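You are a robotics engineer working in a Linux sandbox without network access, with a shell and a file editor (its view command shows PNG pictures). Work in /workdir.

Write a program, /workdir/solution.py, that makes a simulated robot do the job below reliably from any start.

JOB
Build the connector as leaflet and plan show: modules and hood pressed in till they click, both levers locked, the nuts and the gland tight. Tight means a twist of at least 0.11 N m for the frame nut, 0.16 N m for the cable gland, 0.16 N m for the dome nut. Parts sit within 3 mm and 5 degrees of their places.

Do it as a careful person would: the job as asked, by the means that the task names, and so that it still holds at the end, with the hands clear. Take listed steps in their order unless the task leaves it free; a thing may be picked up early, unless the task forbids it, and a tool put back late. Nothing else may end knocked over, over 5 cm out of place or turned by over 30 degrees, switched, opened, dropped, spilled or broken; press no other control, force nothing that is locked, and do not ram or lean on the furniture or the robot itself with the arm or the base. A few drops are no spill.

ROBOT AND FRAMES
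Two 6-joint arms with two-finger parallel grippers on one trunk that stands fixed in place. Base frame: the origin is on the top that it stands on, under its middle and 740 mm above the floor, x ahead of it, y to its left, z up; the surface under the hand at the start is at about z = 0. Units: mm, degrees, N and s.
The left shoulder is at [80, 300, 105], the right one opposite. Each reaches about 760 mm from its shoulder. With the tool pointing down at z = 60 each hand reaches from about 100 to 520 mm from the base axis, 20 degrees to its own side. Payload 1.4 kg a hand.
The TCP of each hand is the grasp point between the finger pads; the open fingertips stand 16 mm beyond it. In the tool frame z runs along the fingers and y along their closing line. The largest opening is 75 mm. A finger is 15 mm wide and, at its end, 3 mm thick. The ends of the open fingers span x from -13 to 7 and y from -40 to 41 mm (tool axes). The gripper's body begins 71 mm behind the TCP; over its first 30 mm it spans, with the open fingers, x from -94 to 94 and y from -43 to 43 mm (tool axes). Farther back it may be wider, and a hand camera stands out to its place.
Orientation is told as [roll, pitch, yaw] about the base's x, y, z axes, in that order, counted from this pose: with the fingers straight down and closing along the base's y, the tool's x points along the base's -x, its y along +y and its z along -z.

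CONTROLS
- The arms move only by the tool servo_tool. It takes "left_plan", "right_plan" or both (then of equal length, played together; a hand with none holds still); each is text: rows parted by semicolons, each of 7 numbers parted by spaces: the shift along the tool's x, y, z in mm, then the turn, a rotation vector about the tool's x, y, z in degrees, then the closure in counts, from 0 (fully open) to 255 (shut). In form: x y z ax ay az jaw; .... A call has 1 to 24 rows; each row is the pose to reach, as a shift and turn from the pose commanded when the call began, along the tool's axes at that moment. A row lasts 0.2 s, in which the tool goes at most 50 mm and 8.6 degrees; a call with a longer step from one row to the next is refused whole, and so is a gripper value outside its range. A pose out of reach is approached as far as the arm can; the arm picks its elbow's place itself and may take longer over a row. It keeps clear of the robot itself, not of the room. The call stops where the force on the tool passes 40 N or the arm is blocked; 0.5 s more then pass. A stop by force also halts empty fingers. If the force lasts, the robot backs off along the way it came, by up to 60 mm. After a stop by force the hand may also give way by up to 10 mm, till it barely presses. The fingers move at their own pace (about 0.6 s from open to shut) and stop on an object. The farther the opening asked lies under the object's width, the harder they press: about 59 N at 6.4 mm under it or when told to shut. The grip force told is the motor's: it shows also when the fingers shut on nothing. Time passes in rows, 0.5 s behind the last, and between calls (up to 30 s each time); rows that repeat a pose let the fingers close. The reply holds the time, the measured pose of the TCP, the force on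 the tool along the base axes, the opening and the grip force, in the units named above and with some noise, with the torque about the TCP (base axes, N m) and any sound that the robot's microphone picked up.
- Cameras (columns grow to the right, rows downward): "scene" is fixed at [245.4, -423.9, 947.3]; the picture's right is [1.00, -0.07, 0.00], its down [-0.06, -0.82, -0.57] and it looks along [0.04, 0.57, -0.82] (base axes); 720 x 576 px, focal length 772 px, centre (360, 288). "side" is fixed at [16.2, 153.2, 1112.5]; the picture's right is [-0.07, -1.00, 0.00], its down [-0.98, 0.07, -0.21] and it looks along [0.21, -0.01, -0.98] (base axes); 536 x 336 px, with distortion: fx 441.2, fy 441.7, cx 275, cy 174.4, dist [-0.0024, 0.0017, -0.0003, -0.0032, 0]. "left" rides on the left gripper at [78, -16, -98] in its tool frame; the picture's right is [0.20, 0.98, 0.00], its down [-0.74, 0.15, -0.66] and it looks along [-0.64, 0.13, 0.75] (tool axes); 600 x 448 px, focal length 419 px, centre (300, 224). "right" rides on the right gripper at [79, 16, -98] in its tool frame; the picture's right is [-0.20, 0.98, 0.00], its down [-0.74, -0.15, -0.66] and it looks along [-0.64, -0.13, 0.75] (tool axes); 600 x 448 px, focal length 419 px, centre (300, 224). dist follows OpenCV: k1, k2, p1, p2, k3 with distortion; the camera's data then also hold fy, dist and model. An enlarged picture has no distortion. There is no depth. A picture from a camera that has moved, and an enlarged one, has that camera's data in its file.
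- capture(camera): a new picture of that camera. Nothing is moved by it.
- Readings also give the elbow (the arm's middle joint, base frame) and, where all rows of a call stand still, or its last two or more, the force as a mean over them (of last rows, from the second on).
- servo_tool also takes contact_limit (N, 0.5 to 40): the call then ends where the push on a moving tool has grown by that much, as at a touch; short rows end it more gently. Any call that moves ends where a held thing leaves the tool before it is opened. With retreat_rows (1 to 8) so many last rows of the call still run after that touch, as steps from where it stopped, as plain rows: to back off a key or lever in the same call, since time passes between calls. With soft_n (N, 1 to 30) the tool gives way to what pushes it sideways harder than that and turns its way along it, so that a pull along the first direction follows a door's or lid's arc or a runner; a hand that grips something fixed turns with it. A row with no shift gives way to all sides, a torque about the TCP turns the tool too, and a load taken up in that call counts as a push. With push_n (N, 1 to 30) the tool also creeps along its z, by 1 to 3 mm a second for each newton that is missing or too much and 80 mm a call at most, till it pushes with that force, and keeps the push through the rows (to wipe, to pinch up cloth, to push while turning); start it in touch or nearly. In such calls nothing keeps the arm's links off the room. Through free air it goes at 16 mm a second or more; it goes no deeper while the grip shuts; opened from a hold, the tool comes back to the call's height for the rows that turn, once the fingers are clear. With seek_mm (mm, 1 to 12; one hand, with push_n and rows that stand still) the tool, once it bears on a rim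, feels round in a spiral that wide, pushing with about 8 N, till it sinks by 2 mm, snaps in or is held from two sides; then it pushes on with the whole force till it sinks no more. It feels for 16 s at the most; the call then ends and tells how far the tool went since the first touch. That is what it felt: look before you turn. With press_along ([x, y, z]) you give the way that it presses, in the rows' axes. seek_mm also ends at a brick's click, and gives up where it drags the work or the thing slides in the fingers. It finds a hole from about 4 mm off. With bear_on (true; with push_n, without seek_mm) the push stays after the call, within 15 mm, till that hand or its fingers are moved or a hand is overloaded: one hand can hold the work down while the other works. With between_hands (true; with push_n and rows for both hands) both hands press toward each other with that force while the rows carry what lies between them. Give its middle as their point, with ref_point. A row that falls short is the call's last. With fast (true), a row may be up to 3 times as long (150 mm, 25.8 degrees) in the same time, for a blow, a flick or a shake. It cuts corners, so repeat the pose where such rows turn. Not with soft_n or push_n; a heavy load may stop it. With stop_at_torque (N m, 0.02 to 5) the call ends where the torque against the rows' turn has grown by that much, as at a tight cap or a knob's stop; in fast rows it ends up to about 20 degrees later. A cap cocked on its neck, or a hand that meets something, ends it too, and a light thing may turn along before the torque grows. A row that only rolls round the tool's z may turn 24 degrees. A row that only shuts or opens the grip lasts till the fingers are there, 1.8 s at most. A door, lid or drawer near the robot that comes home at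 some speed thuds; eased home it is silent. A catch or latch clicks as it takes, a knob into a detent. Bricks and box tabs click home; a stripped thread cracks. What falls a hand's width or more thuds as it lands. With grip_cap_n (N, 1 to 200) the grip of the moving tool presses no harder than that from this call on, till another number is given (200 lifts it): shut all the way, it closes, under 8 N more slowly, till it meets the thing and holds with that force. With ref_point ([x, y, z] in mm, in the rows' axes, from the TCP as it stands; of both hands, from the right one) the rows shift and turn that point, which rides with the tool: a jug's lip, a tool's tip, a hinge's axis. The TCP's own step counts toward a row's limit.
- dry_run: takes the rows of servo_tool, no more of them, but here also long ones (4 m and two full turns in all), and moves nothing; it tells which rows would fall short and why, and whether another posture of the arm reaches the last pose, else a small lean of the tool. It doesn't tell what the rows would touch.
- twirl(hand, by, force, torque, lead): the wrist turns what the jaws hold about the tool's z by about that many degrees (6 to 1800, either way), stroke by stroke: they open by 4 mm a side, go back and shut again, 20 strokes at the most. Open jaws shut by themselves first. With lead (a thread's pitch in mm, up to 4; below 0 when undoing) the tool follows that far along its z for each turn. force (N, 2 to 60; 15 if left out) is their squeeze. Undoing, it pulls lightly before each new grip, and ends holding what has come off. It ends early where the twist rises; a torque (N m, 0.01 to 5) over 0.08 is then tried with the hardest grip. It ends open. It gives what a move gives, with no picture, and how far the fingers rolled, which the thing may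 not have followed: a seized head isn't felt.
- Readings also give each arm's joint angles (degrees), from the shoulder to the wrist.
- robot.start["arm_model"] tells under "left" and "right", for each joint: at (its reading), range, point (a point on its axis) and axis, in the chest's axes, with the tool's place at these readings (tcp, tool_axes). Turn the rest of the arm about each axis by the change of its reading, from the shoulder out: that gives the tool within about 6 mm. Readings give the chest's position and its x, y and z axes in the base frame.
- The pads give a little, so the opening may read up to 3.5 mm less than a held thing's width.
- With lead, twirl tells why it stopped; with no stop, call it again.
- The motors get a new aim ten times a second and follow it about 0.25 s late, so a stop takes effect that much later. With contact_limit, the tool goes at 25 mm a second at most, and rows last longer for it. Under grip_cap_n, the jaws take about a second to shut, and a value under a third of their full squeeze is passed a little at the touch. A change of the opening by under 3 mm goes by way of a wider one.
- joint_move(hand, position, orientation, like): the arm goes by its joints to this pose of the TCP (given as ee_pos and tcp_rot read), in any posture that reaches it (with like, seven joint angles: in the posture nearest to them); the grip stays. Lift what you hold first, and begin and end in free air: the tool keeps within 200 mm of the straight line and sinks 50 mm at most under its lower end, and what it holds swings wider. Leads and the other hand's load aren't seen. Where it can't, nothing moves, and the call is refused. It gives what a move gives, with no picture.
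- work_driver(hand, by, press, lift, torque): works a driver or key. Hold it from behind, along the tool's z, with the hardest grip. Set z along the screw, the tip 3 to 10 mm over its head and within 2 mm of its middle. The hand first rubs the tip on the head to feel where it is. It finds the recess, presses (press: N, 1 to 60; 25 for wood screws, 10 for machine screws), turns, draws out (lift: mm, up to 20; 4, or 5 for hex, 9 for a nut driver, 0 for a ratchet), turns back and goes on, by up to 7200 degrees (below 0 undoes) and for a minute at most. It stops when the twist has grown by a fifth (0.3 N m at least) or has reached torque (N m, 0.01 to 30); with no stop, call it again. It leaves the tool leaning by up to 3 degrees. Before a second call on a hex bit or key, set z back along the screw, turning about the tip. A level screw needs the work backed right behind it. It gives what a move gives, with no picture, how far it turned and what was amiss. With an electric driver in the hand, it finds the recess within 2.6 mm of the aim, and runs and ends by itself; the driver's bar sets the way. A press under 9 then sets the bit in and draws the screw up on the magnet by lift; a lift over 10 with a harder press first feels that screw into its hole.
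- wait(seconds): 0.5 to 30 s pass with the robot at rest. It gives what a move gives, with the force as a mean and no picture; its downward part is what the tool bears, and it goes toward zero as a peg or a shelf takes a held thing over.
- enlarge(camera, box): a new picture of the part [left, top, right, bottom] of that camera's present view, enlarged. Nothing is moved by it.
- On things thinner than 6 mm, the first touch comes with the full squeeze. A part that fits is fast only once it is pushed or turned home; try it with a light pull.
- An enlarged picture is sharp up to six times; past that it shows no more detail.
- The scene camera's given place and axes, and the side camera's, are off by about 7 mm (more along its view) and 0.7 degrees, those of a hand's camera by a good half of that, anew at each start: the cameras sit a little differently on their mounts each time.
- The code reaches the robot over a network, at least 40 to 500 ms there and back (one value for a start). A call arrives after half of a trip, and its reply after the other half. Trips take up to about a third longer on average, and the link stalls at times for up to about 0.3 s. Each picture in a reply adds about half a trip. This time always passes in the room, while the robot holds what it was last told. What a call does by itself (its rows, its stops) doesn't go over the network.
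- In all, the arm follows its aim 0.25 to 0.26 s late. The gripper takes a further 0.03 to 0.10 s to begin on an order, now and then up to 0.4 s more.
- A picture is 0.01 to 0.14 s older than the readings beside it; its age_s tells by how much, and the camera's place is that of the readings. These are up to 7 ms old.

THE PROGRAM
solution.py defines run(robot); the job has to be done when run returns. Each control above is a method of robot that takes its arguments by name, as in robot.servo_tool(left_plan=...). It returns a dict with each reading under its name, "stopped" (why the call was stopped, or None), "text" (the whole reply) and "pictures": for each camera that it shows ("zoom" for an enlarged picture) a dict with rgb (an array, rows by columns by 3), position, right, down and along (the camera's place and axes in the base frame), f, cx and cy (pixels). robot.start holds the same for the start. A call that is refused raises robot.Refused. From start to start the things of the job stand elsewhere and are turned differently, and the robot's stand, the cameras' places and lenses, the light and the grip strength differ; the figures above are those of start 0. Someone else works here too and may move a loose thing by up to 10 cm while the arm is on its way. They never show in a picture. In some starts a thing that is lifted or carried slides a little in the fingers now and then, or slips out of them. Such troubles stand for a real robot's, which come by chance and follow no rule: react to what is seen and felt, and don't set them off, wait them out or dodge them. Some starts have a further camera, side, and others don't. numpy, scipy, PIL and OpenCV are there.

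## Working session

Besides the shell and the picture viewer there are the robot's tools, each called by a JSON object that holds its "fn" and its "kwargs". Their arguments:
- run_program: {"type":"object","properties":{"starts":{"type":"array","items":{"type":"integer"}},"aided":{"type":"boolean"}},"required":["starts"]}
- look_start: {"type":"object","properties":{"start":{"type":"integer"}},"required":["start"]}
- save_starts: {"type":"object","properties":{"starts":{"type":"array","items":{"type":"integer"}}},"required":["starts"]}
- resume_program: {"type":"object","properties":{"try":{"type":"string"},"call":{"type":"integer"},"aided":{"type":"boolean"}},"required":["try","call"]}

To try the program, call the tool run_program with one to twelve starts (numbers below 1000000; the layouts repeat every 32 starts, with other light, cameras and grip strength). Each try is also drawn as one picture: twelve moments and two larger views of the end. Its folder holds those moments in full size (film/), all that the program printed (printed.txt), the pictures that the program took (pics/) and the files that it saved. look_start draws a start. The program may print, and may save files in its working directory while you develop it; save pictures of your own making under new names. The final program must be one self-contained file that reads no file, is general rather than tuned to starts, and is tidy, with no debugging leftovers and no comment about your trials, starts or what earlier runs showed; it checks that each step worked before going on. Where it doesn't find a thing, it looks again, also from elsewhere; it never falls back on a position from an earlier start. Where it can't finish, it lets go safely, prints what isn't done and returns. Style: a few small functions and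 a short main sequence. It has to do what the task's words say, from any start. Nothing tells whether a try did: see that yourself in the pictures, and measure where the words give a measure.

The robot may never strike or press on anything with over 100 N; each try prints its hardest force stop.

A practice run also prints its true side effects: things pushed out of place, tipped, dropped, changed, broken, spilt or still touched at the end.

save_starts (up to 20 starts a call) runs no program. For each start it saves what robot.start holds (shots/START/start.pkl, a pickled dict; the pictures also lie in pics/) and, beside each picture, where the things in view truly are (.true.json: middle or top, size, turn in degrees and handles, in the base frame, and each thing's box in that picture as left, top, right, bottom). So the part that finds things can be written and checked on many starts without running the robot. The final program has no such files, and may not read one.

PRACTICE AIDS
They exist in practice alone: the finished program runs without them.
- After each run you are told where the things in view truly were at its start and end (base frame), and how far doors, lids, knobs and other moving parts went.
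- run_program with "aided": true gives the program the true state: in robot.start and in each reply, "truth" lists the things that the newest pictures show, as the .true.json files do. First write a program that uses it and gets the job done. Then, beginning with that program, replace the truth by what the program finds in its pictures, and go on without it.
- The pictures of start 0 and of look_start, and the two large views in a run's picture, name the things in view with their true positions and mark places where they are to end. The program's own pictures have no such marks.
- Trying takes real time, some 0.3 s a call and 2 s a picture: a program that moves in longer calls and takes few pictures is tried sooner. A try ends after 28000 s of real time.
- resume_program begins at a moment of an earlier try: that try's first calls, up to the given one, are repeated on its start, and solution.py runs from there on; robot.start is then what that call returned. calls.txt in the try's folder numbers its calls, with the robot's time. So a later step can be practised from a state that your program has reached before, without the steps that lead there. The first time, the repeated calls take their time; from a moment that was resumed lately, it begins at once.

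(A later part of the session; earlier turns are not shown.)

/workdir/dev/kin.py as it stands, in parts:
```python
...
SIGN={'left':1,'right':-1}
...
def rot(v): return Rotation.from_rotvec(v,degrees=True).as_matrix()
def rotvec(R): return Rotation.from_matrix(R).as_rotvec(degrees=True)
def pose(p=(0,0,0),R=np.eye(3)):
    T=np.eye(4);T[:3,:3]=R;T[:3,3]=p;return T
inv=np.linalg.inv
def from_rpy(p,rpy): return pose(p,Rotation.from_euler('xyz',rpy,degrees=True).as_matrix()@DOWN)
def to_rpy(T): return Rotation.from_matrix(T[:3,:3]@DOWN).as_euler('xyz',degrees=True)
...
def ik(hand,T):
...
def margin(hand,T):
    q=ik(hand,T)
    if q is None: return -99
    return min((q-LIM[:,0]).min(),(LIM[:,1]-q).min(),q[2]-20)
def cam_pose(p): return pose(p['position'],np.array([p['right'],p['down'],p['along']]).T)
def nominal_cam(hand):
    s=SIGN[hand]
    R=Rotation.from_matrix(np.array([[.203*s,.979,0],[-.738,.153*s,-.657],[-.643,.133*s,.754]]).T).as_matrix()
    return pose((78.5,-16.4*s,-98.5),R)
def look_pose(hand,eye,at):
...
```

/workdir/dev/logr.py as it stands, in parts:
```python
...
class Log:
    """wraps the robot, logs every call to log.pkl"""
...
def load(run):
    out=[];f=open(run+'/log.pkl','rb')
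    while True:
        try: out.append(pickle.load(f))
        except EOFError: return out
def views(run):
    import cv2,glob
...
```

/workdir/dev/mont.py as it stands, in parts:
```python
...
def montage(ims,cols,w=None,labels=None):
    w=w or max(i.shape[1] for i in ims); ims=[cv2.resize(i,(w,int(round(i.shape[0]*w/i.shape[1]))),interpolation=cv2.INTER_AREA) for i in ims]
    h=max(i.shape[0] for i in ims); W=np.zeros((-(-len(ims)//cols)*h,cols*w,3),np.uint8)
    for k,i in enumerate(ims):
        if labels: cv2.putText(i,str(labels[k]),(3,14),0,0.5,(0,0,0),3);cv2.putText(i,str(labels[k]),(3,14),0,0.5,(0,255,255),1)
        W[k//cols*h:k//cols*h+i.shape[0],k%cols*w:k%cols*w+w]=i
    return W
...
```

View /workdir/pics/m.png

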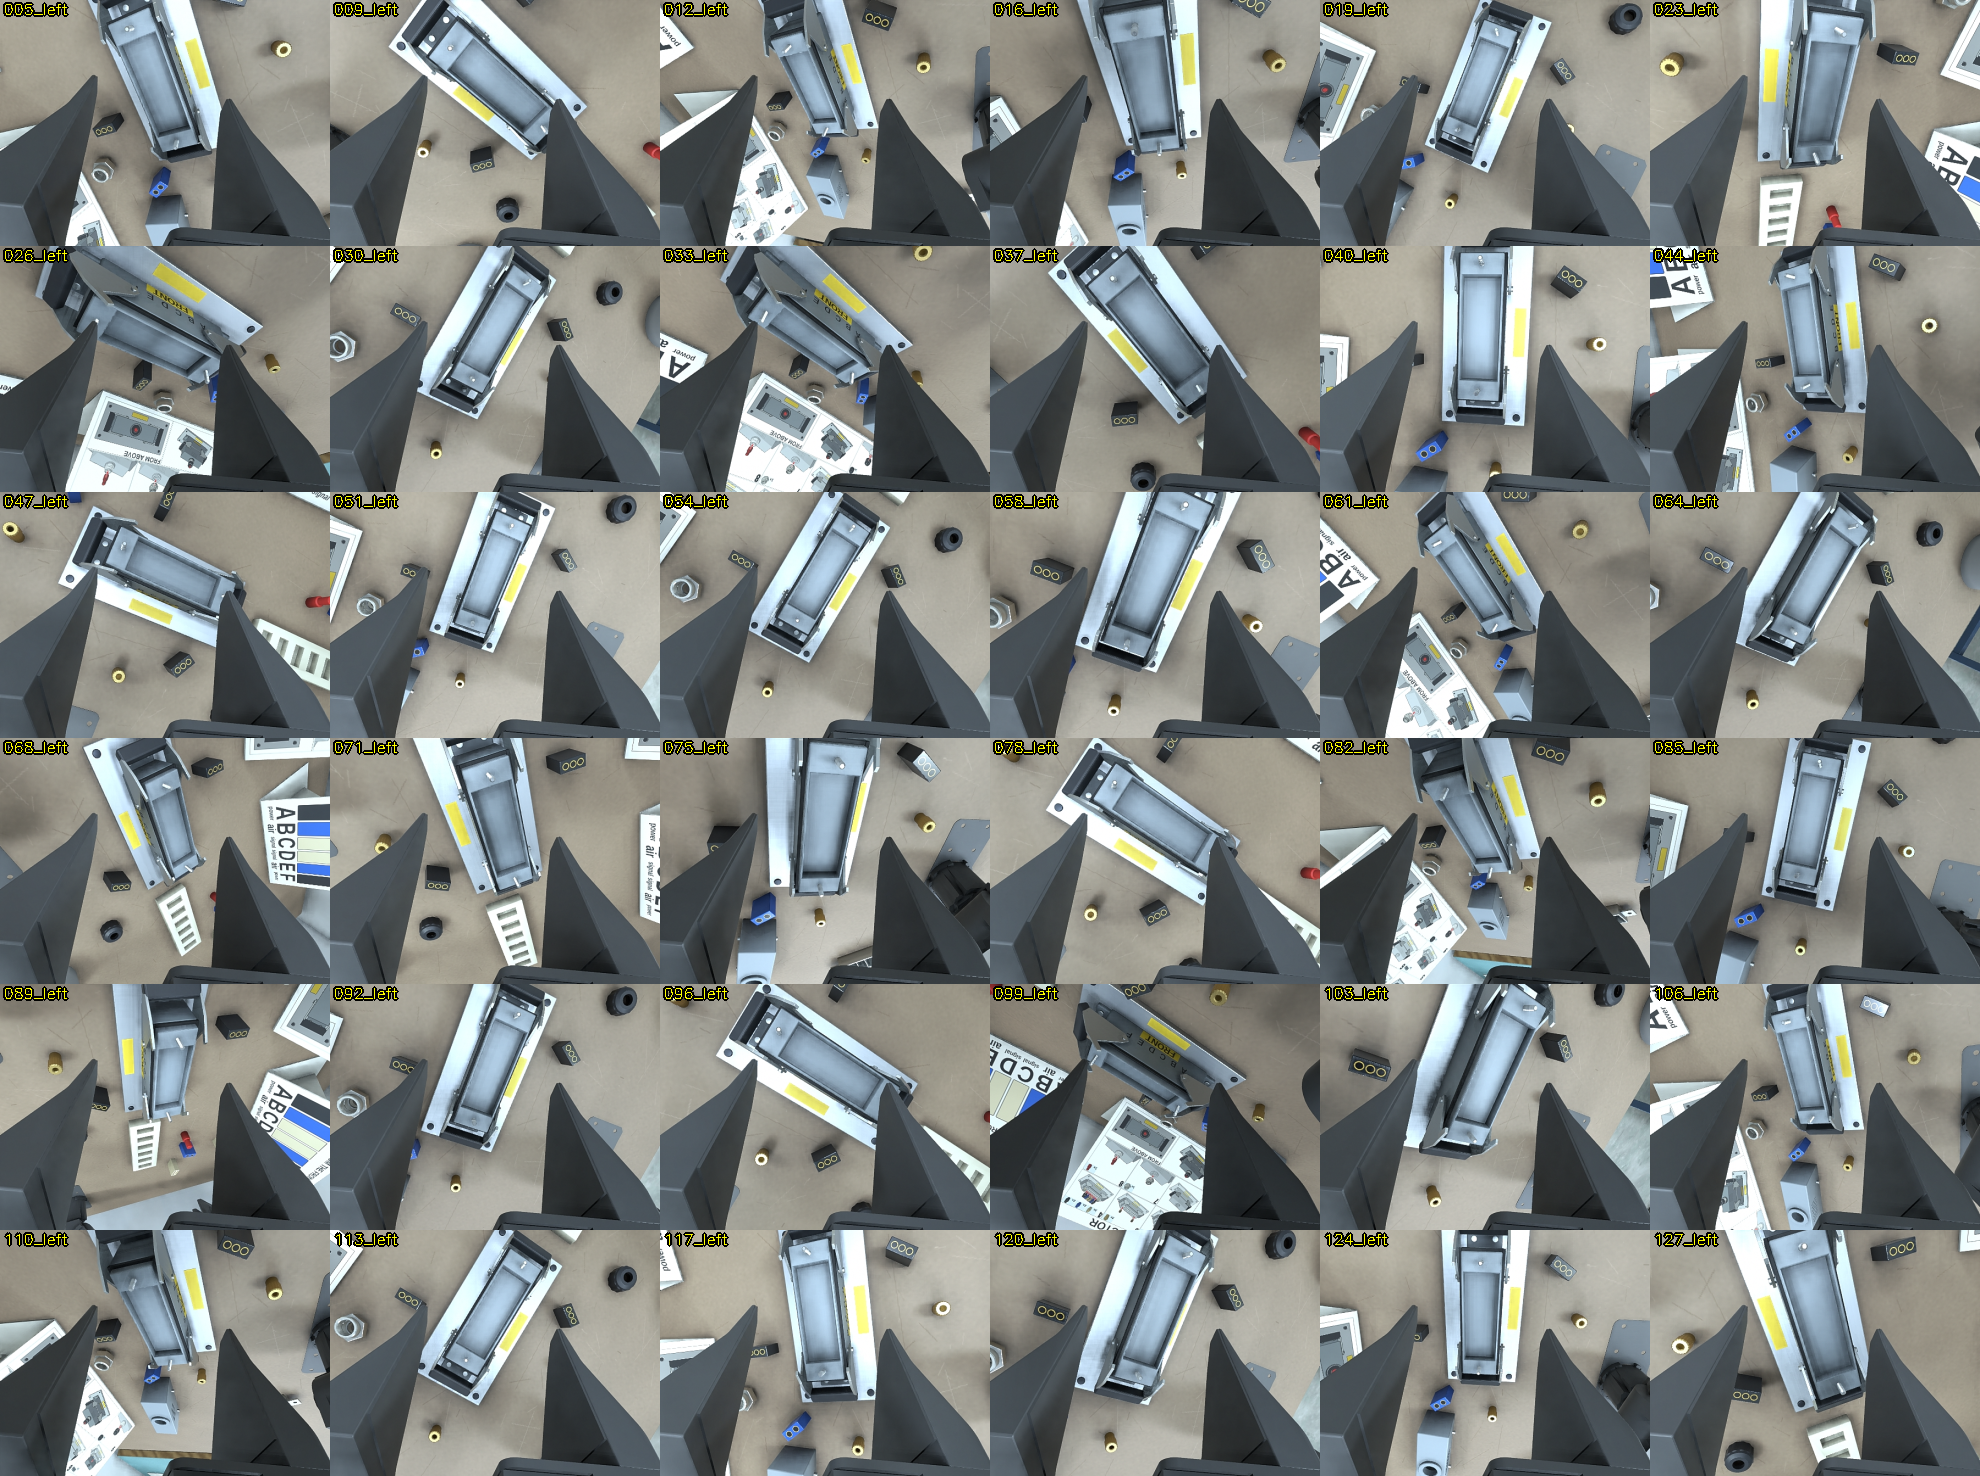

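```bash
cd /workdir; python3 - <<'E'
s=open('dev/logr.py').read()
s=s.replace("    return out\n" ,"    return out\n")
s=s[:s.rindex("    return out")]+"""    fs=sorted([f for f in glob.glob(run+'/pics/*.png') if not f.split('/')[-1].startswith('000_')],key=lambda f:int(f.split('/')[-1].split('_')[0]))
    for v,f in zip(out,fs): v['file']=f
    return out
def rgb(v):
    import cv2
    if 'rgb' not in v: v['rgb']=cv2.imread(v['file'])[:,:,::-1].copy()
    return v
"""
open('dev/logr.py','w').write(s)
E
cat > solution.py <<'E'
import sys,os,pickle,time
sys.path.insert(0,'/workdir/dev')
from kin import *
from logr import *
def run(robot):
    robot=Log(robot);sys.stdout=open('dbg.txt','w')
    def go(h,T):
        try: robot.joint_move(hand=h,position=T[:3,3].tolist(),orientation=to_rpy(T).tolist());robot.wait(seconds=0.5);return True
        except robot.Refused as e: print('refused',T[:3,3],e);return False
    th=robot.start['truth']
    rng=np.random.default_rng(0)
    go('left',from_rpy([300,300,170],[0,0,0]));go('right',from_rpy([300,-300,170],[0,0,0]))
    done=set()
    for t in th:
        if 'size' not in t or t['name'] in ('leaflet','module plan') or t['name'] in done: continue
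        done.add(t['name'])
        B=np.array(t['centre']);h='left' if B[1]>0 else 'right'
        o='right' if h=='left' else 'left'
        go(o,from_rpy([250,-400*SIGN[h],170],[0,0,0]))
        n=0;k=0
        while n<6 and k<3000:
            k+=1
            az=rng.uniform(0,2*np.pi);el=np.radians([80,70,50,45,35,30][n]+rng.uniform(-1,1)*k/60);d=rng.uniform(200,330)
            if el>1.55: continue
            eye=B+d*np.array([np.cos(az)*np.cos(el),np.sin(az)*np.cos(el),np.sin(el)])
            T=look_pose(h,eye,B)
            if T is None: continue
            T=T@nominal_cam(h)@pose(R=rot([-12,0,0]))@inv(nominal_cam(h))
            if margin(h,T)<1 or T[2,3]<115 or T[0,3]>400 or eye[0]>420 or abs(ik(h,T)[0])>100: continue
            robot.tag=t['name']
            if go(h,T):
                p=robot.capture(camera=h)['pictures'][h];n+=1;k=0
                c=inv(cam_pose(p))@[*B,1];u=c[:2]/c[2]*p['f']+[p['cx'],p['cy']]
                w=min(max(t['size'])*419/d*.55+45,180)
                try: robot.enlarge(camera=h,box=[max(0,u[0]-w),max(0,u[1]-w*.75),min(600,u[0]+w),u[1]+w*.75])
                except robot.Refused as e: print(e)
E
```

```text
(no output)
```

{"fn": "run_program", "kwargs": {"starts": [5], "aided": true}}

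```text
start 5: the program ran to its end; ended at 247 s after 275 calls; force stops 0; side effects: none; picture: runs/008_start5/film.png
truly, at the start (base frame, mm): module frame middle [410.0, 402.0, 11.0], turned -175.0 degrees; sealing bung middle [407.0, -292.0, 20.0], turned 56.0 degrees; frame nut middle [217.0, 235.0, 13.0], turned 15.0 degrees; frame nut middle [464.0, 283.0, 13.0], turned 128.0 degrees; power module middle [406.0, -139.0, 18.0], turned -97.0 degrees; air module middle [187.0, -228.0, 18.0], turned 148.0 degrees; signal module middle [342.0, -315.0, 18.0], turned -99.0 degrees; signal module middle [404.0, 37.0, 18.0], turned 159.0 degrees; air module middle [434.0, -370.0, 18.0], turned 22.0 degrees; power module middle [133.0, -47.0, 18.0], turned -11.0 degrees; connector hood middle [335.0, 212.0, 33.0], turned -159.0 degrees; cable gland middle [390.0, -26.0, 16.0], turned 84.0 degrees; dome nut middle [357.0, -215.0, 11.0], turned -93.0 degrees; module plan middle [567.0, -249.0, 89.0], turned -93.0 degrees; module holder middle [263.0, -265.0, 9.0], turned -90.0 degrees; right locking lever middle [283.0, -99.0, 41.0], turned to 35.0 degrees (shut 0.0, open 35.0)
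truly, at the end (base frame, mm): module frame middle [410.0, 402.0, 11.0], turned -175.0 degrees; sealing bung middle [407.0, -292.0, 20.0], turned 56.0 degrees; frame nut middle [217.0, 235.0, 13.0], turned 15.0 degrees; frame nut middle [464.0, 283.0, 13.0], turned 128.0 degrees; power module middle [406.0, -139.0, 18.0], turned -97.0 degrees; air module middle [187.0, -228.0, 18.0], turned 148.0 degrees; signal module middle [342.0, -315.0, 18.0], turned -99.0 degrees; signal module middle [404.0, 37.0, 18.0], turned 159.0 degrees; air module middle [434.0, -370.0, 18.0], turned 22.0 degrees; power module middle [133.0, -47.0, 18.0], turned -11.0 degrees; connector hood middle [335.0, 212.0, 33.0], turned -159.0 degrees; cable gland middle [390.0, -26.0, 16.0], turned 84.0 degrees; dome nut middle [357.0, -215.0, 11.0], turned -93.0 degrees; module holder middle [263.0, -265.0, 9.0], turned -90.0 degrees; right locking lever middle [283.0, -99.0, 41.0], turned to 35.0 degrees (shut 0.0, open 35.0); left locking lever middle [283.0, 79.0, 41.0], turned to 35.0 degrees (shut 0.0, open 35.0)
truly, parts that move: right locking lever turns from 0 (shut) to 35 (open) degrees: 35 at the start, 35 to 35 on the way, 35 at the end; left locking lever turns from 0 (shut) to 35 (open) degrees: 35 at the start, 35 to 35 on the way, 35 at the end
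```

```bash
cd /workdir; d=$(ls -d runs/* | tail -1); cat $d/dbg.txt | cut -c1-200|head -20; python3 - $d <<'E'
import sys;sys.path.insert(0,'dev')
from logr import *;from mont import *
V=[v for v in views(sys.argv[1]) if v['zoom']]
print([(v['tag'],v['file'][-12:-9]) for v in V][::6])
cv2.imwrite('pics/m.png',montage([cv2.imread(v['file']) for v in V],9,230,[v['file'][-12:-9] for v in V]))
E
```

```text
refused [108.87 244.57 129.66] it found no way there; nothing moved
refused [133.31 273.35 126.9 ] it found no way there; nothing moved
refused [ 191.82 -238.13  134.92] it found no way there; nothing moved
refused [ 149.63 -298.4   127.43] it found no way there; nothing moved
refused [ 111.66 -238.77  123.21] it found no way there; nothing moved
refused [ 118.56 -216.45  119.67] it found no way there; nothing moved
refused [ 140.1  -290.29  121.52] it found no way there; nothing moved
refused [ 150.6  -293.05  122.36] it found no way there; nothing moved
refused [ 140.11 -284.1   126.55] it found no way there; nothing moved
refused [ 153.67 -278.05  124.08] it found no way there; nothing moved
refused [ 139.01 -313.8   131.88] it found no way there; nothing moved
[('module frame', '011'), ('sealing bung', '041'), ('frame nut', '070'), ('power module', '104'), ('air module', '134'), ('signal module', '172'), ('connector hood', '200'), ('cable gland', '229'), ('dome nut', '257'), ('module holder', '284')]
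```

View /workdir/pics/m.png

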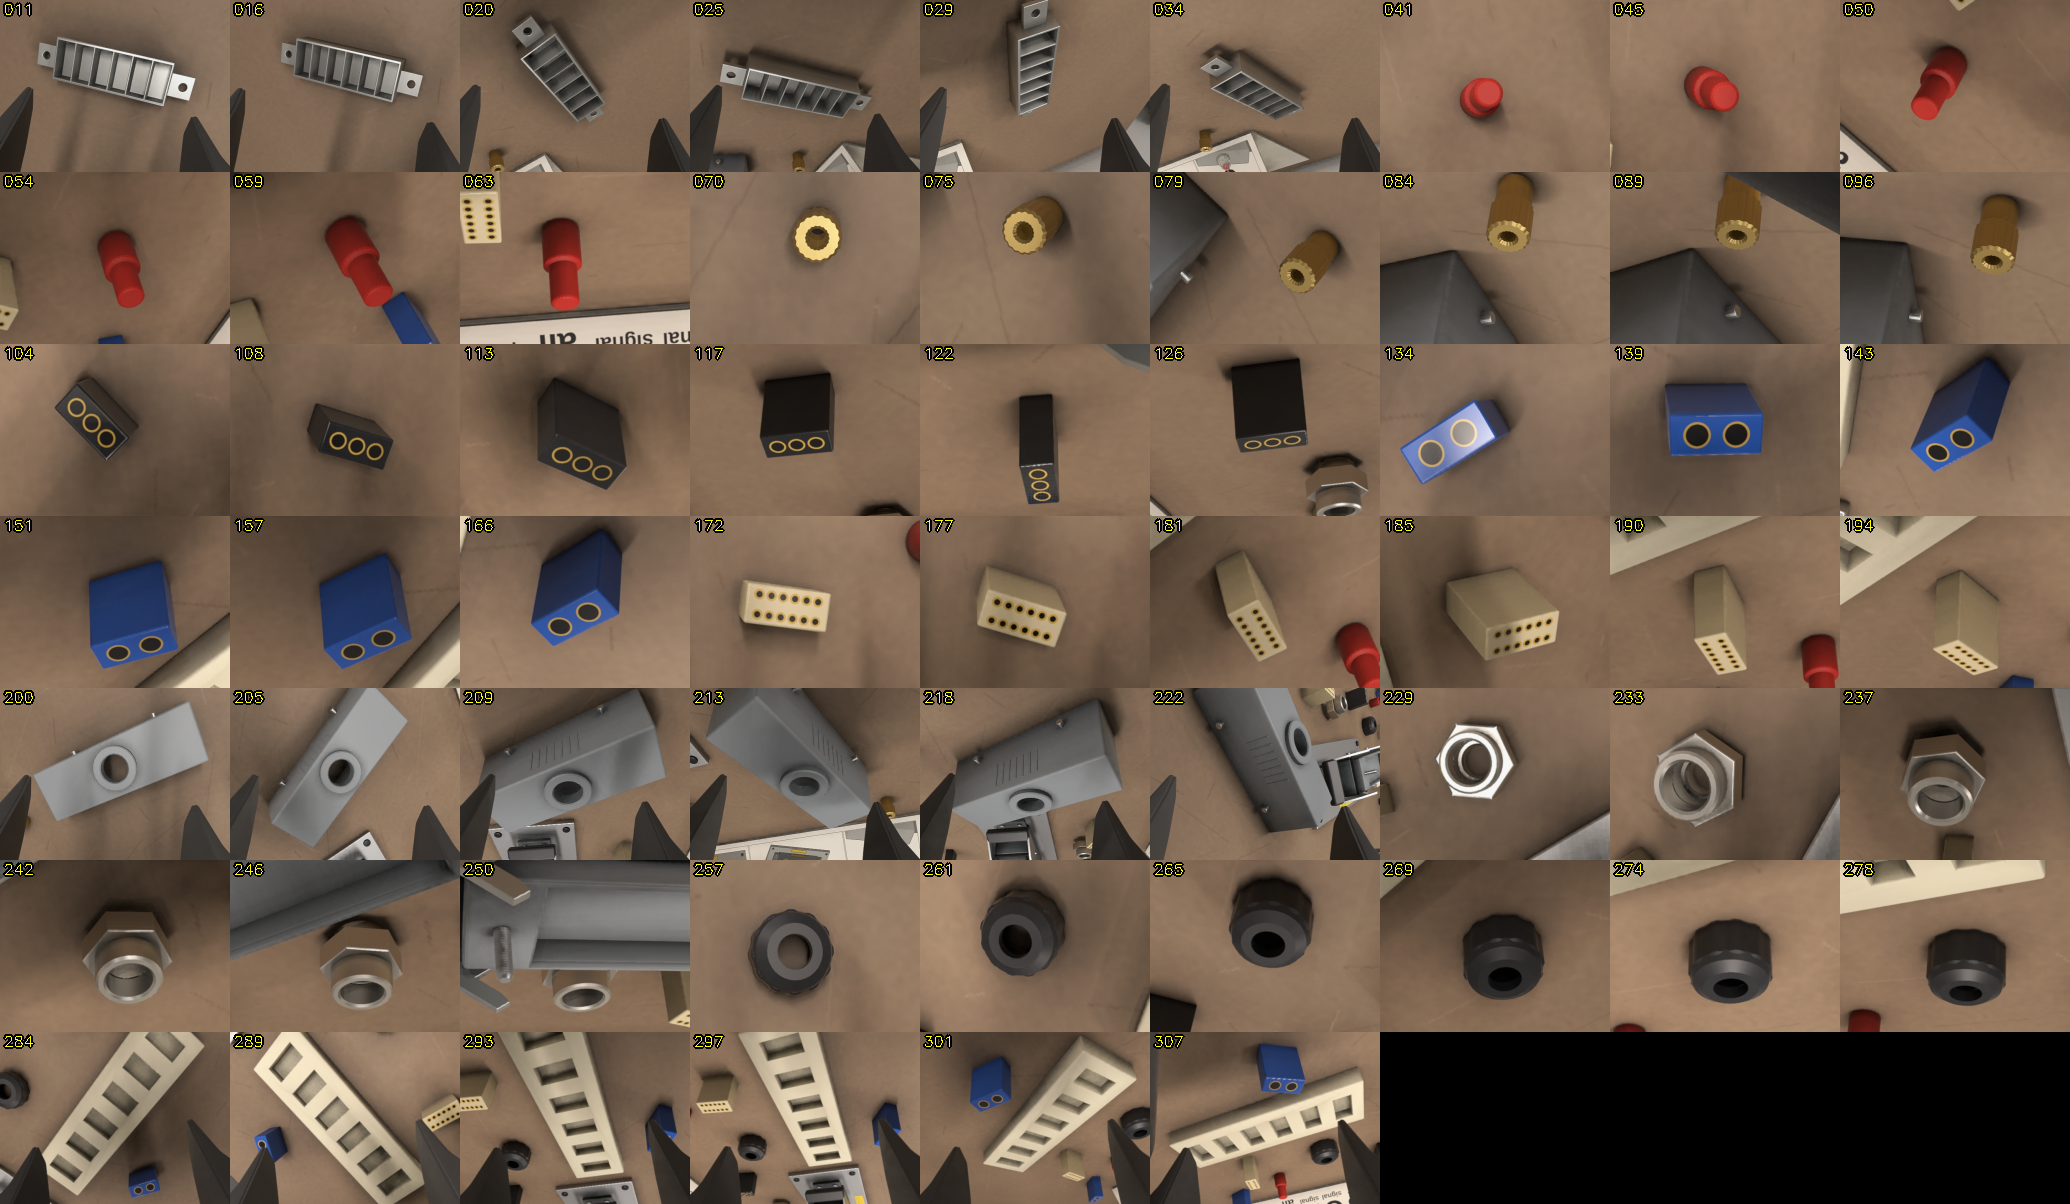

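```bash
cd /workdir; python3 - <<'E'
import sys,json;sys.path.insert(0,'dev')
from kin import *
import cv2
np.set_printoptions(precision=1,suppress=True)
p=json.load(open('runs/005_start4/pics/008_zoom.json'));C=cam_pose(p)
def bp(u,z,ax=2):
    d=C[:3,:3]@[(u[0]-p['cx'])/p['f'],(u[1]-p['cy'])/p['f'],1];return C[:3,3]+d*(z-C[ax,3])/d[ax]
a,b=bp((66,207),10),bp((644,346),10);c=(a+b)/2;c[2]=0;print(c)
for u in [(29,214),(503,540),(683,346)]: print('plate',bp(u,8)-c)
for u in [(66,206),(497,500),(644,345)]: print('screw',bp(u,10)-c)
for u in [(204,319),(227,297),(346,378),(324,400)]: print('yellow',bp(u,8)-c)
for u in [(215,103),(212,74),(474,268),(474,239)]: print('stud',bp(u,c[0],0)-c)
for z in (56,58,60):
  print(z,[ (bp(u,z)-c).round(1).tolist() for u in [(157,119),(234,56),(535,247),(457,320),(201,145),(272,83),(486,219),(417,285)]])
im=cv2.imread('runs/005_start4/pics/008_zoom.png');im=np.clip(im*1.7,0,255).astype(np.uint8)
cv2.imwrite('pics/m.png',np.hstack([cv2.resize(im[20:290,20:320],None,fx=3,fy=3,interpolation=cv2.INTER_CUBIC),cv2.resize(im[190:460,350:650],None,fx=3,fy=3,interpolation=cv2.INTER_CUBIC)]))
E
```

```text
[271.5 190.4   0. ]
plate [-54.9 116.7   8. ]
plate [ -51.6 -118.3    8. ]
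plate [  54.7 -117.2    8. ]
screw [-44.  107.1  10. ]
screw [ -41.2 -106.9   10. ]
screw [  44.7 -106.5   10. ]
yellow [-48.5  29.7   8. ]
yellow [-35.6  30.    8. ]
yellow [-34.9 -29.4   8. ]
yellow [-47.2 -29.6   8. ]
stud [ 0.  63.5 63.6]
stud [ 0.  63.  80.5]
stud [  0.  -63.1  67.3]
stud [  0.  -63.6  84.5]
56 [[-15.2, 79.9, 56.0], [26.0, 79.0, 56.0], [27.5, -68.6, 56.0], [-15.0, -67.6, 56.0], [-13.9, 58.3, 56.0], [25.1, 58.4, 56.0], [26.2, -46.6, 56.0], [-12.3, -46.5, 56.0]]
58 [[-16.3, 78.6, 58.0], [24.8, 77.7, 58.0], [26.3, -69.5, 58.0], [-16.1, -68.5, 58.0], [-15.0, 57.1, 58.0], [24.0, 57.2, 58.0], [25.0, -47.6, 58.0], [-13.3, -47.5, 58.0]]
60 [[-17.3, 77.3, 60.0], [23.6, 76.3, 60.0], [25.2, -70.5, 60.0], [-17.1, -69.5, 60.0], [-16.1, 55.8, 60.0], [22.8, 55.9, 60.0], [23.8, -48.6, 60.0], [-14.4, -48.6, 60.0]]
```

View /workdir/pics/m.png

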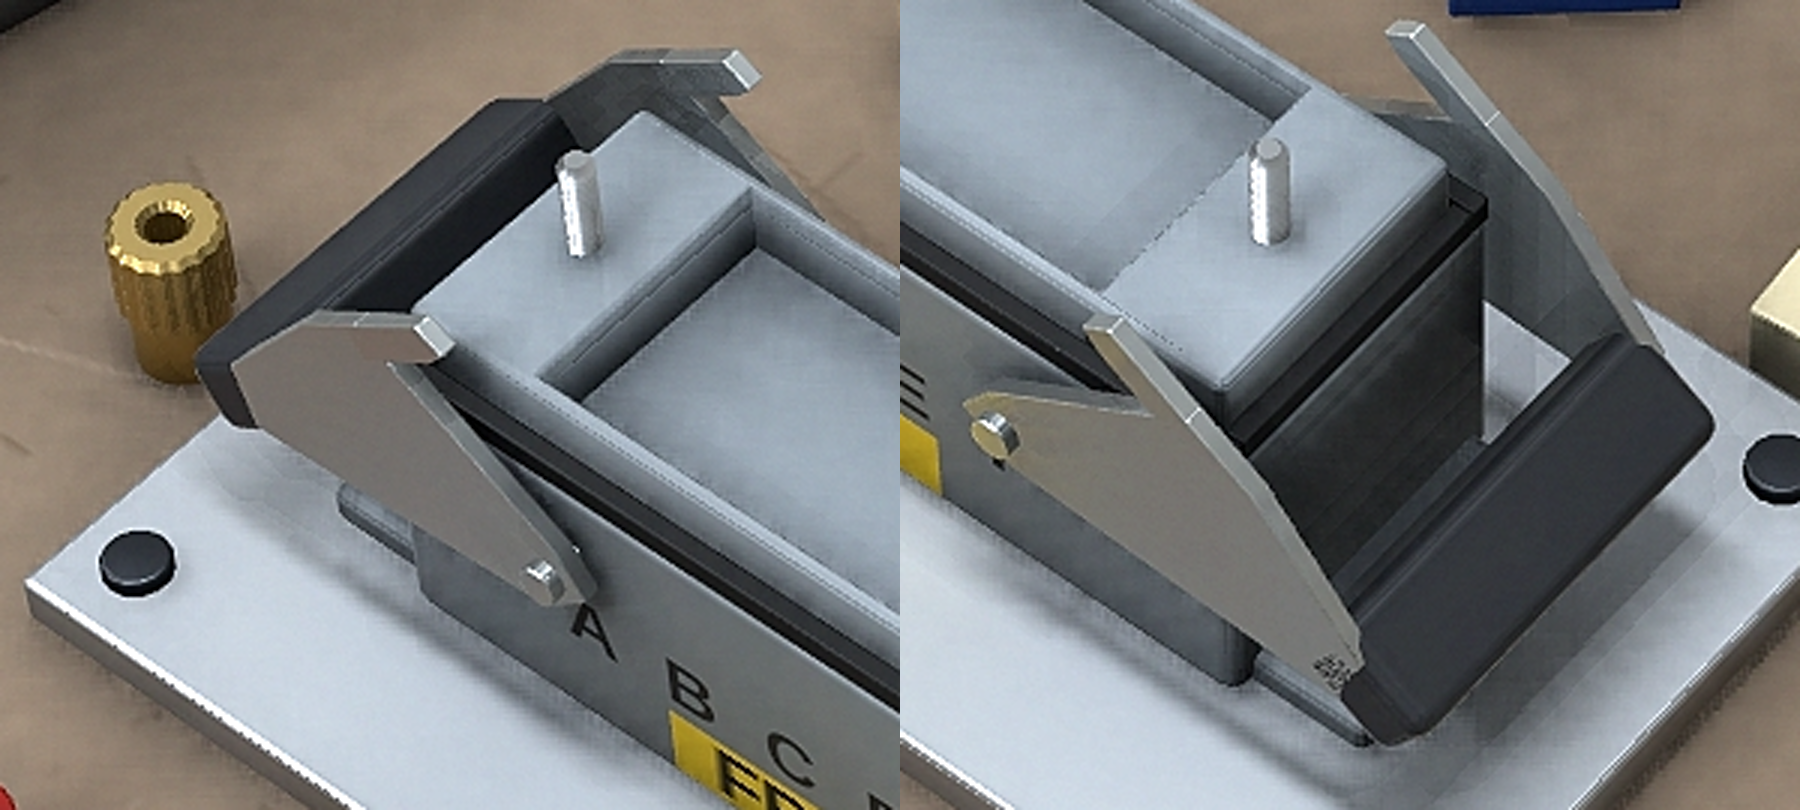

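```bash
cd /workdir; cat > dev/vis.py <<'E'
import numpy as np, cv2
from scipy.spatial import ConvexHull
from kin import *
def apply(T,p): return np.asarray(p,float)@T[:3,:3].T+T[:3,3]
def unit(v): return v/np.linalg.norm(v,axis=-1,keepdims=True)
def nudge(x): return pose(x[:3],rot(x[3:]))
def gap(A,B):
    D=inv(A)@B;return np.r_[D[:3,3],rotvec(D[:3,:3])]
def rect(x,y,z,at=(0,0)): return np.array([[at[0]+i*x/2,at[1]+j*y/2,z] for i,j in((1,1),(-1,1),(-1,-1),(1,-1))])
def ring(d,z,at=(0,0),n=24):
    a=np.arange(n)*2*np.pi/n;return np.c_[at[0]+d/2*np.cos(a),at[1]+d/2*np.sin(a),np.full(n,z)]
def box(x,y,z0,z1,at=(0,0)): return np.r_[rect(x,y,z0,at),rect(x,y,z1,at)]
def rod(d,z0,z1,at=(0,0),n=24): return np.r_[ring(d,z0,at,n),ring(d,z1,at,n)]
class Model:
    def __init__(s,solids,marks=(),hiders=(),step=2.):
        s.solids=[np.asarray(p,float) for p in (*solids,*hiders)];s.planes=[];rows=[]
        def line(a,b,n1,n2,sharp):
            k=max(1,round(np.linalg.norm(b-a)/step))
            rows.extend(np.r_[a+(b-a)*(i+.5)/k,unit(b-a),n1,n2,sharp] for i in range(k))
        for m,p in enumerate(s.solids):
            h=ConvexHull(p);s.planes.append(np.unique(h.equations.round(5),axis=0))
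            if m>=len(solids): continue
            for i,near in enumerate(h.neighbors):
                for j in near[near>i]:
                    n1,n2=h.equations[i,:3],h.equations[j,:3]
                    if n1@n2<.9999:
                        a,b=np.intersect1d(h.simplices[i],h.simplices[j]);line(p[a],p[b],n1,n2,n1@n2<.85)
        for p in marks:
            n=unit(np.cross(p[1]-p[0],p[2]-p[1]))
            for a,b in zip(p,np.roll(p,-1,0)): line(a,b,n,n,1)
        s.edges=np.array(rows)
    def hides(s,eye,pts,slack=.05):
        out=np.zeros(len(pts),bool)
        for P in s.planes:
            a=pts@P[:,:3].T+P[:,3]+slack;b=P[:,:3]@eye+P[:,3]+slack
            t=a/(a-b+1e-12)
            enter=np.where(a>0,np.where(b>0,9,t),0).max(1);leave=np.where((b>0)&(a<=0),t,1).min(1)
            out|=enter<leave
        return out
    def outline(s,eye):
        e=s.edges;v=unit(eye-e[:,:3]);f1,f2=(v*e[:,6:9]).sum(1),(v*e[:,9:12]).sum(1)
        e=e[np.where(e[:,12]>0,np.maximum(f1,f2)>.12,f1*f2<0)]
        return e[~s.hides(eye,e[:,:3])]
class View:
    def __init__(s,p):
        s.rgb=p['rgb'];s.f=p['f'];s.c=np.array([p['cx'],p['cy']]);s.T=cam_pose(p)
        s.img=cv2.GaussianBlur(np.sqrt(s.rgb.astype(np.float32)*255),(0,0),.8)
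        s.size=np.array(s.rgb.shape[1::-1]);s.free=np.ones(s.rgb.shape[:2],np.uint8);s._resp=None
    def px(s,p): return p[...,:2]/np.maximum(p[...,2:],1)*s.f+s.c-.5
    def cover(s,model,T,grow=0,mask=None):
        m=np.zeros_like(s.free)
        for p in model.solids:
            q=apply(T,p)
            if q[:,2].min()>5: cv2.fillConvexPoly(m,cv2.convexHull(s.px(q).round().astype(np.int32)),1)
        return cv2.dilate(m,np.ones((2*grow+1,)*2,np.uint8)) if grow else m
    def samples(s,model,T,others=()):
        e=model.outline(inv(T)[:3,3]);p=apply(T,e[:,:3]);u=s.px(p)
        t=s.px(p+.1*e[:,3:6]@T[:3,:3].T)-u
        ok=(u>3).all(1)&(u<s.size-4).all(1)&(np.linalg.norm(t,axis=1)*p[:,2]/s.f>.02)
        ok[ok]=s.free[u[ok,1].astype(int),u[ok,0].astype(int)]>0
        for m,M in others: ok[ok]=~m.hides(inv(M)[:3,3],apply(inv(M),p[ok]))
        return e[ok,:3],u[ok],unit(t[ok])[:,::-1]*[1,-1]
    def profile(s,u,n,reach):
        k=np.arange(-reach-2,reach+3,dtype=np.float32);tot=0
        for side in (-1.2,0,1.2):
            q=(u[:,None]+k[None,:,None]*n[:,None]+side*(n[:,::-1]*[1,-1])[:,None]).astype(np.float32)
            tot=tot+cv2.remap(s.img,q[...,0],q[...,1],cv2.INTER_LINEAR,borderMode=cv2.BORDER_REPLICATE)
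        return np.linalg.norm(tot[:,2:]-tot[:,:-2],axis=2)/6
    def match(s,u,n,reach):
        g=s.profile(u,n,reach);a,b,c=g[:,:-2],g[:,1:-1],g[:,2:];k=np.arange(-reach,reach+1)
        j=((b>=a)&(b>c))*b/(b+8)*np.exp(-.7*(k/reach)**2);i=j.argmax(1);r=np.arange(len(u))
        a,b,c=a[r,i],b[r,i],c[r,i]
        return k[i]+np.clip(.5*(a-c)/np.minimum(a-2*b+c,-1e-6),-.5,.5),np.where(j[r,i]>0,b*b/(b*b+25),0)
    def response(s):
        if s._resp is None:
            gx,gy=cv2.Sobel(s.img,-1,1,0,scale=1/8),cv2.Sobel(s.img,-1,0,1,scale=1/8)
            xx,xy,yy=(gx*gx).sum(2),(gx*gy).sum(2),(gy*gy).sum(2)
            ang=.5*np.arctan2(2*xy,xx-yy);m=xx+yy;m=m/(m+30)*s.free
            s._resp=np.array([cv2.GaussianBlur(cv2.dilate((m*np.cos(ang-k*np.pi/12)**16).astype(np.float32),np.ones((3,3))),(0,0),1.2) for k in range(12)])
        return s._resp
    def slide(s,model,T,reach,others=()):
        _,u,n=s.samples(model,T,others)
        if len(u)<10: return 0,T
        R=np.pad(s.response(),((0,0),(reach,reach),(reach,reach)),constant_values=.1)
        k=np.round(np.arctan2(n[:,1],n[:,0])*12/np.pi).astype(int)%12;w=2*reach+1;st=max(1,len(u)//400)
        sc=np.mean([R[b,y:y+w,x:x+w] for b,(x,y) in zip(k[::st],u[::st].round().astype(int))],0)
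        y,x=np.unravel_index(sc.argmax(),sc.shape)
        a=unit(np.r_[(u.mean(0)-s.c)/s.f,1]);b=unit(np.r_[(u.mean(0)+[x-reach,y-reach]-s.c)/s.f,1])
        return sc.max(),pose(R=rot(np.degrees(np.cross(a,b))))@T
    def rows(s,model,T,reach,others=()):
        p,u,n=s.samples(model,T,others)
        if not len(p): return np.zeros((0,6)),np.zeros(0),np.zeros(0),p
        d,w=s.match(u,n,reach);q=apply(T,p)
        g=np.c_[n,-(n*q[:,:2]).sum(1)/q[:,2]]*(s.f/q[:,2:])@T[:3,:3]
        return np.c_[g,np.radians(np.cross(p,g))],d,w,p
    def fit(s,model,T,sigma,others=(),reaches=(8,6,4,3,2,2)):
        T0=T;W=np.diag(1/np.square(np.array(sigma,float)))
        for reach in reaches:
            J,d,w0,_=s.rows(model,T,reach,others);x=np.zeros(6);g=gap(T0,T)
            for _ in range(5):
                w=w0/(1+((d-J@x)/(.3*reach))**2)**2/(reach*.7)**2
                H=J.T*w@J+W;x=np.linalg.solve(H,J.T*w@d-W@g)
            T=T@nudge(x)
        return T,(w0*np.exp(-((d-J@x)/1.2)**2)).sum()/(len(d)+5),H
    def draw(s,model,T,im=None,k=1,others=(),col=(0,255,0)):
        if im is None: im=cv2.resize(s.rgb[:,:,::-1],None,fx=k,fy=k,interpolation=cv2.INTER_CUBIC)
        for u in s.samples(model,T,others)[1]: cv2.circle(im,tuple(((u+.5)*k*16-8).astype(int).tolist()),10,col,-1,cv2.LINE_AA,4)
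        return im
E
cat > dev/fit_base.py <<'E'
import sys;sys.path.insert(0,'/workdir/dev')
from vis import *;from logr import *;from mont import montage
import pickle
P0=dict(pw=107,pl=235,sx=43.2,sy=107,sd=9,sz=10.5,yx=-41.7,yw=13,yl=59.5,cw=41,cl=147,cz=66,gw=47,gl=153,gz=60,kw=37,kl=105,ty=63.5,td=5,tz=82)
def lever(s):
    return [np.array([[x,s*y,z] for x in xs for y,z in ((42,38),(42,46),(68,62),(80,68),(100,45),(90,22))]) for xs in ((24,28),(-24,-28))]+[box(56,22,22,48,(0,s*92))]
def base(P):
    g=type('o',(),P)
    return Model([box(g.pw,g.pl,0,8),box(g.cw,g.cl,g.gz,g.cz),*[rod(g.sd,8,g.sz,(i*g.sx,j*g.sy),16) for i in(1,-1) for j in (1,-1)],*[rod(g.td,g.cz,g.tz,(0,j*g.ty),12) for j in (1,-1)]],
      [rect(g.yw,g.yl,8,(g.yx,0)),rect(g.kw,g.kl,g.cz),rect(g.gw,g.gl,g.gz)],[box(g.gw,g.gl,8,g.gz),*lever(1),*lever(-1)],step=3)
if __name__=='__main__':
  V=[rgb(v) for v in views('runs/007_start2') if v['tag'] in('base','down')]
  st=np.array([v['rgb'] for v in V]).astype(np.float32).mean(3);fm=cv2.dilate((np.percentile(st,80,axis=0)<105).astype(np.uint8),np.ones((9,9)))
  B=pose((283,190,0));M=base(P0);ims=[];out=[]
  for v in V:
    w=View(v);w.free=1-fm;T=inv(w.T)@B
    c=[w.slide(M,pose(R=rot(unit(T[:3,3])*a))@T,60) for a in (-6,-3,0,3,6)]
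    sc,T1=max(c,key=lambda x:x[0])
    T2,q,H=w.fit(M,T1,[30,30,30,10,10,10],reaches=(10,8,6,4,4,3,3,2,2))
    out.append((v,T2,q));ims.append(w.draw(M,T2))
    tcp=from_rpy(v['read']['left_ee_pos'],v['read']['left_tcp_rot']);true=B@inv(T2)@inv(w.T)@tcp
    print(v['file'][-12:-9],round(sc,2),round(q,2),np.array(v['read']['left_joint angles'])[[0,1,3,4,5,6]].round(),gap(tcp,true).round(1))
  pickle.dump((out,fm),open('dev/basefit.pkl','wb'))
  cv2.imwrite('pics/m.png',montage(ims[::9],3,600))
E
time python3 dev/fit_base.py
```

```text
005 0.71 0.6 [ 12. -15. 109.  79.  74.  67.] [-7.9 -0.4  2.9 -2.   0.5 -2.4]
009 0.71 0.75 [  45.  -18.  112.   79.  110. -106.] [-6.8 -6.4  7.1 -0.3 -0.5 -1.8]
012 0.72 0.6 [ 52. -25. 107.  82. 102. 107.] [-11.2   3.9   3.2  -1.7   0.5  -1.3]
016 0.66 0.56 [ 26.  -3. 103.  80.  89.  94.] [-3.5  2.3  6.7 -1.2 -1.4 -1.8]
019 0.71 0.72 [-14. -35. 118.  81.  55.  87.] [-5.6 -3.   6.  -1.8 -0.3 -2.7]
023 0.77 0.65 [ 47. -14. 116.  76. 108. -47.] [-1.   2.6  5.2  1.8  0.4 -1.1]
026 0.7 0.51 [ 40.  -9. 107.  79.  99.  61.] [ 2.2  3.9  2.2 -0.4 -2.2 -1.9]
030 0.78 0.59 [-13.  -8. 105.  86.  55.  98.] [-6.1  4.4  1.9 -0.   0.5 -1.3]
033 0.71 0.48 [ 45. -21. 111.  79.  99.  73.] [-3.1  5.5 -0.6 -0.4 -0.  -1.4]
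037 0.71 0.74 [ 52.  -9. 112.  80. 114. -88.] [-4.1 -5.7  7.  -0.3 -0.4 -1.9]
040 0.7 0.68 [-12. -15. 118.  78.  55.  64.] [-6.   3.1  3.5  0.1  0.3 -1.6]
044 0.75 0.58 [-17. -42. 128.  80.  52.  48.] [-9.9  1.2 -1.7  0.4  2.4 -2.2]
047 0.69 0.59 [ 84. -38. 133.  84. 136. -82.] [ 0.7 -2.3 -5.6  0.8  0.7 -0.7]
051 0.73 0.76 [  0. -15. 100.  87.  65. 102.] [-5.5  7.8  5.2  0.1 -0.5 -1.3]
054 0.77 0.77 [-14. -19. 110.  84.  56.  98.] [-7.7  5.8  2.7  0.   0.6 -1.5]
058 0.65 0.72 [  3. -20. 122.  68.  69. 104.] [-8.2  3.9  3.3 -0.2  0.1 -1.7]
061 0.79 0.62 [ 22. -37. 115.  80.  79.  64.] [-10.1   3.3   2.1  -1.2   1.6  -1.9]
064 0.8 0.64 [ -9.  -2. 103.  86.  58. 102.] [-6.   3.5  0.4 -0.   0.5 -1.2]
068 0.76 0.61 [ 57. -45. 122.  85. 117. -65.] [ 0.8  1.5  7.4  1.6 -1.3 -1.3]
071 0.75 0.71 [ 38. -24. 115.  78. 103. -79.] [-2.8  1.1  7.2  1.7 -0.9 -1.2]
075 0.69 0.58 [ 18.   4.  98.  84.  83. 102.] [-6.4  5.7  2.9  0.7 -0.  -1.5]
078 0.7 0.73 [ 74. -29. 127.  80. 131. -83.] [-1.  -5.1 10.8  0.7 -1.9 -1.1]
082 0.71 0.54 [ 52. -12. 105.  82. 106. 109.] [-5.5  1.8  4.1 -2.2 -0.8 -1.1]
085 0.72 0.7 [-10. -22. 114.  82.  57.  79.] [-6.4  4.5  4.2 -0.2  0.3 -1.6]
089 0.78 0.61 [  8. -38. 119.  80.  83. -92.] [-3.5  3.2  5.6  1.7 -1.3 -2.1]
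092 0.72 0.67 [ -3. -10. 103.  85.  62.  99.] [-7.5  5.7  3.  -0.   0.3 -1.5]
096 0.67 0.77 [ 67. -26. 124.  78. 126. -93.] [-2.2 -5.  10.7  0.4 -2.1 -1.1]
099 0.67 0.62 [ 71. -45. 124.  81. 112.  84.] [-21.    6.4  -3.5  -1.3   5.1  -1.6]
103 0.75 0.45 [ -2.   9.  99.  87.  65. 102.] [-6.6  1.5  0.3 -0.3  0.8 -1.6]
106 0.76 0.67 [ 20. -32. 111.  80.  78.  84.] [-4.4  9.5  4.8  0.3 -0.9 -1.3]
110 0.71 0.61 [ 48.  -6.  98.  85. 102. 108.] [-2.7  6.1  7.1 -0.7 -2.3 -1.6]
113 0.77 0.77 [-15. -21. 114.  81.  54.  97.] [-7.1  5.3  2.8 -0.   0.6 -1.4]
117 0.73 0.61 [-11. -19. 117.  80.  56.  54.] [-6.9  2.3  3.9 -0.   0.2 -2. ]
120 0.74 0.6 [ -5.  -1. 104.  84.  61.  97.] [-6.6  2.9  0.8  0.2  0.5 -1.5]
124 0.74 0.67 [ 15. -12.  99.  84.  75.  94.] [-8.   6.2  5.1 -0.4 -0.4 -1.7]
127 0.73 0.75 [ 52.  -9. 115.  76. 113. -64.] [-0.9  1.1  7.9  1.7 -0.6 -1.2]
131 0.73 0.56 [ 27.  -5. 108.  77.  90. -93.] [-5.4 -4.2  4.2 -0.7  0.3 -1.6]
134 0.74 0.59 [ 27.  -4.  98.  86.  90. -93.] [-5.5 -4.2  5.8 -0.5 -0.1 -1.8]
137 0.72 0.69 [ 27.  -4. 108.  77.  90. -63.] [-2.1  2.1  5.2  1.5 -0.3 -1.7]
141 0.77 0.67 [ 27.  -4.  98.  86.  90. -63.] [-2.4  2.8  5.7  1.5 -0.2 -1.7]
144 0.72 0.54 [ 27.  -4. 108.  77.  90. -34.] [-4.1  4.   5.4  1.5  0.9 -1.5]
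147 0.74 0.59 [ 27.  -4.  98.  86.  90. -33.] [-4.3  6.9  3.6  2.3  0.8 -1.6]
151 0.67 0.63 [ 26.  -4. 107.  77.  90.  -4.] [-0.8  4.3  4.8  0.3 -0.8 -1.4]
154 0.73 0.69 [26. -4. 98. 86. 90. -4.] [ 1.4  1.6  3.7 -0.7 -1.  -1.8]
157 0.68 0.56 [ 26.  -4. 107.  77.  90.  26.] [-5.3  4.4  1.6  0.3  1.2 -1.4]
161 0.72 0.56 [26. -4. 98. 86. 90. 26.] [-8.3  0.7  4.6 -1.2  1.9 -1.9]
164 0.69 0.53 [ 25.  -4. 108.  77.  90.  55.] [-6.7  3.6  1.3 -0.5  1.2 -1.5]
167 0.73 0.6 [26. -4. 98. 86. 90. 55.] [-7.3  1.9  3.  -1.6  0.8 -1.8]
171 0.64 0.42 [ 25.  -5. 108.  77.  90.  85.] [-2.4 -0.1  1.  -3.7 -4.7 -1.7]
174 0.7 0.63 [25. -4. 99. 86. 90. 85.] [-7.3  4.1  6.6 -1.  -0.3 -1.6]
177 0.63 0.68 [ 25.  -5. 108.  77.  90. 115.] [-6.1  4.2  5.2 -0.4 -0.9 -1.5]
180 0.68 0.72 [ 25.  -5.  99.  86.  90. 115.] [-8.8  4.9  5.4 -0.3 -0.3 -1.6]
real	0m25.427s
user	0m21.801s
sys	0m3.776s
```

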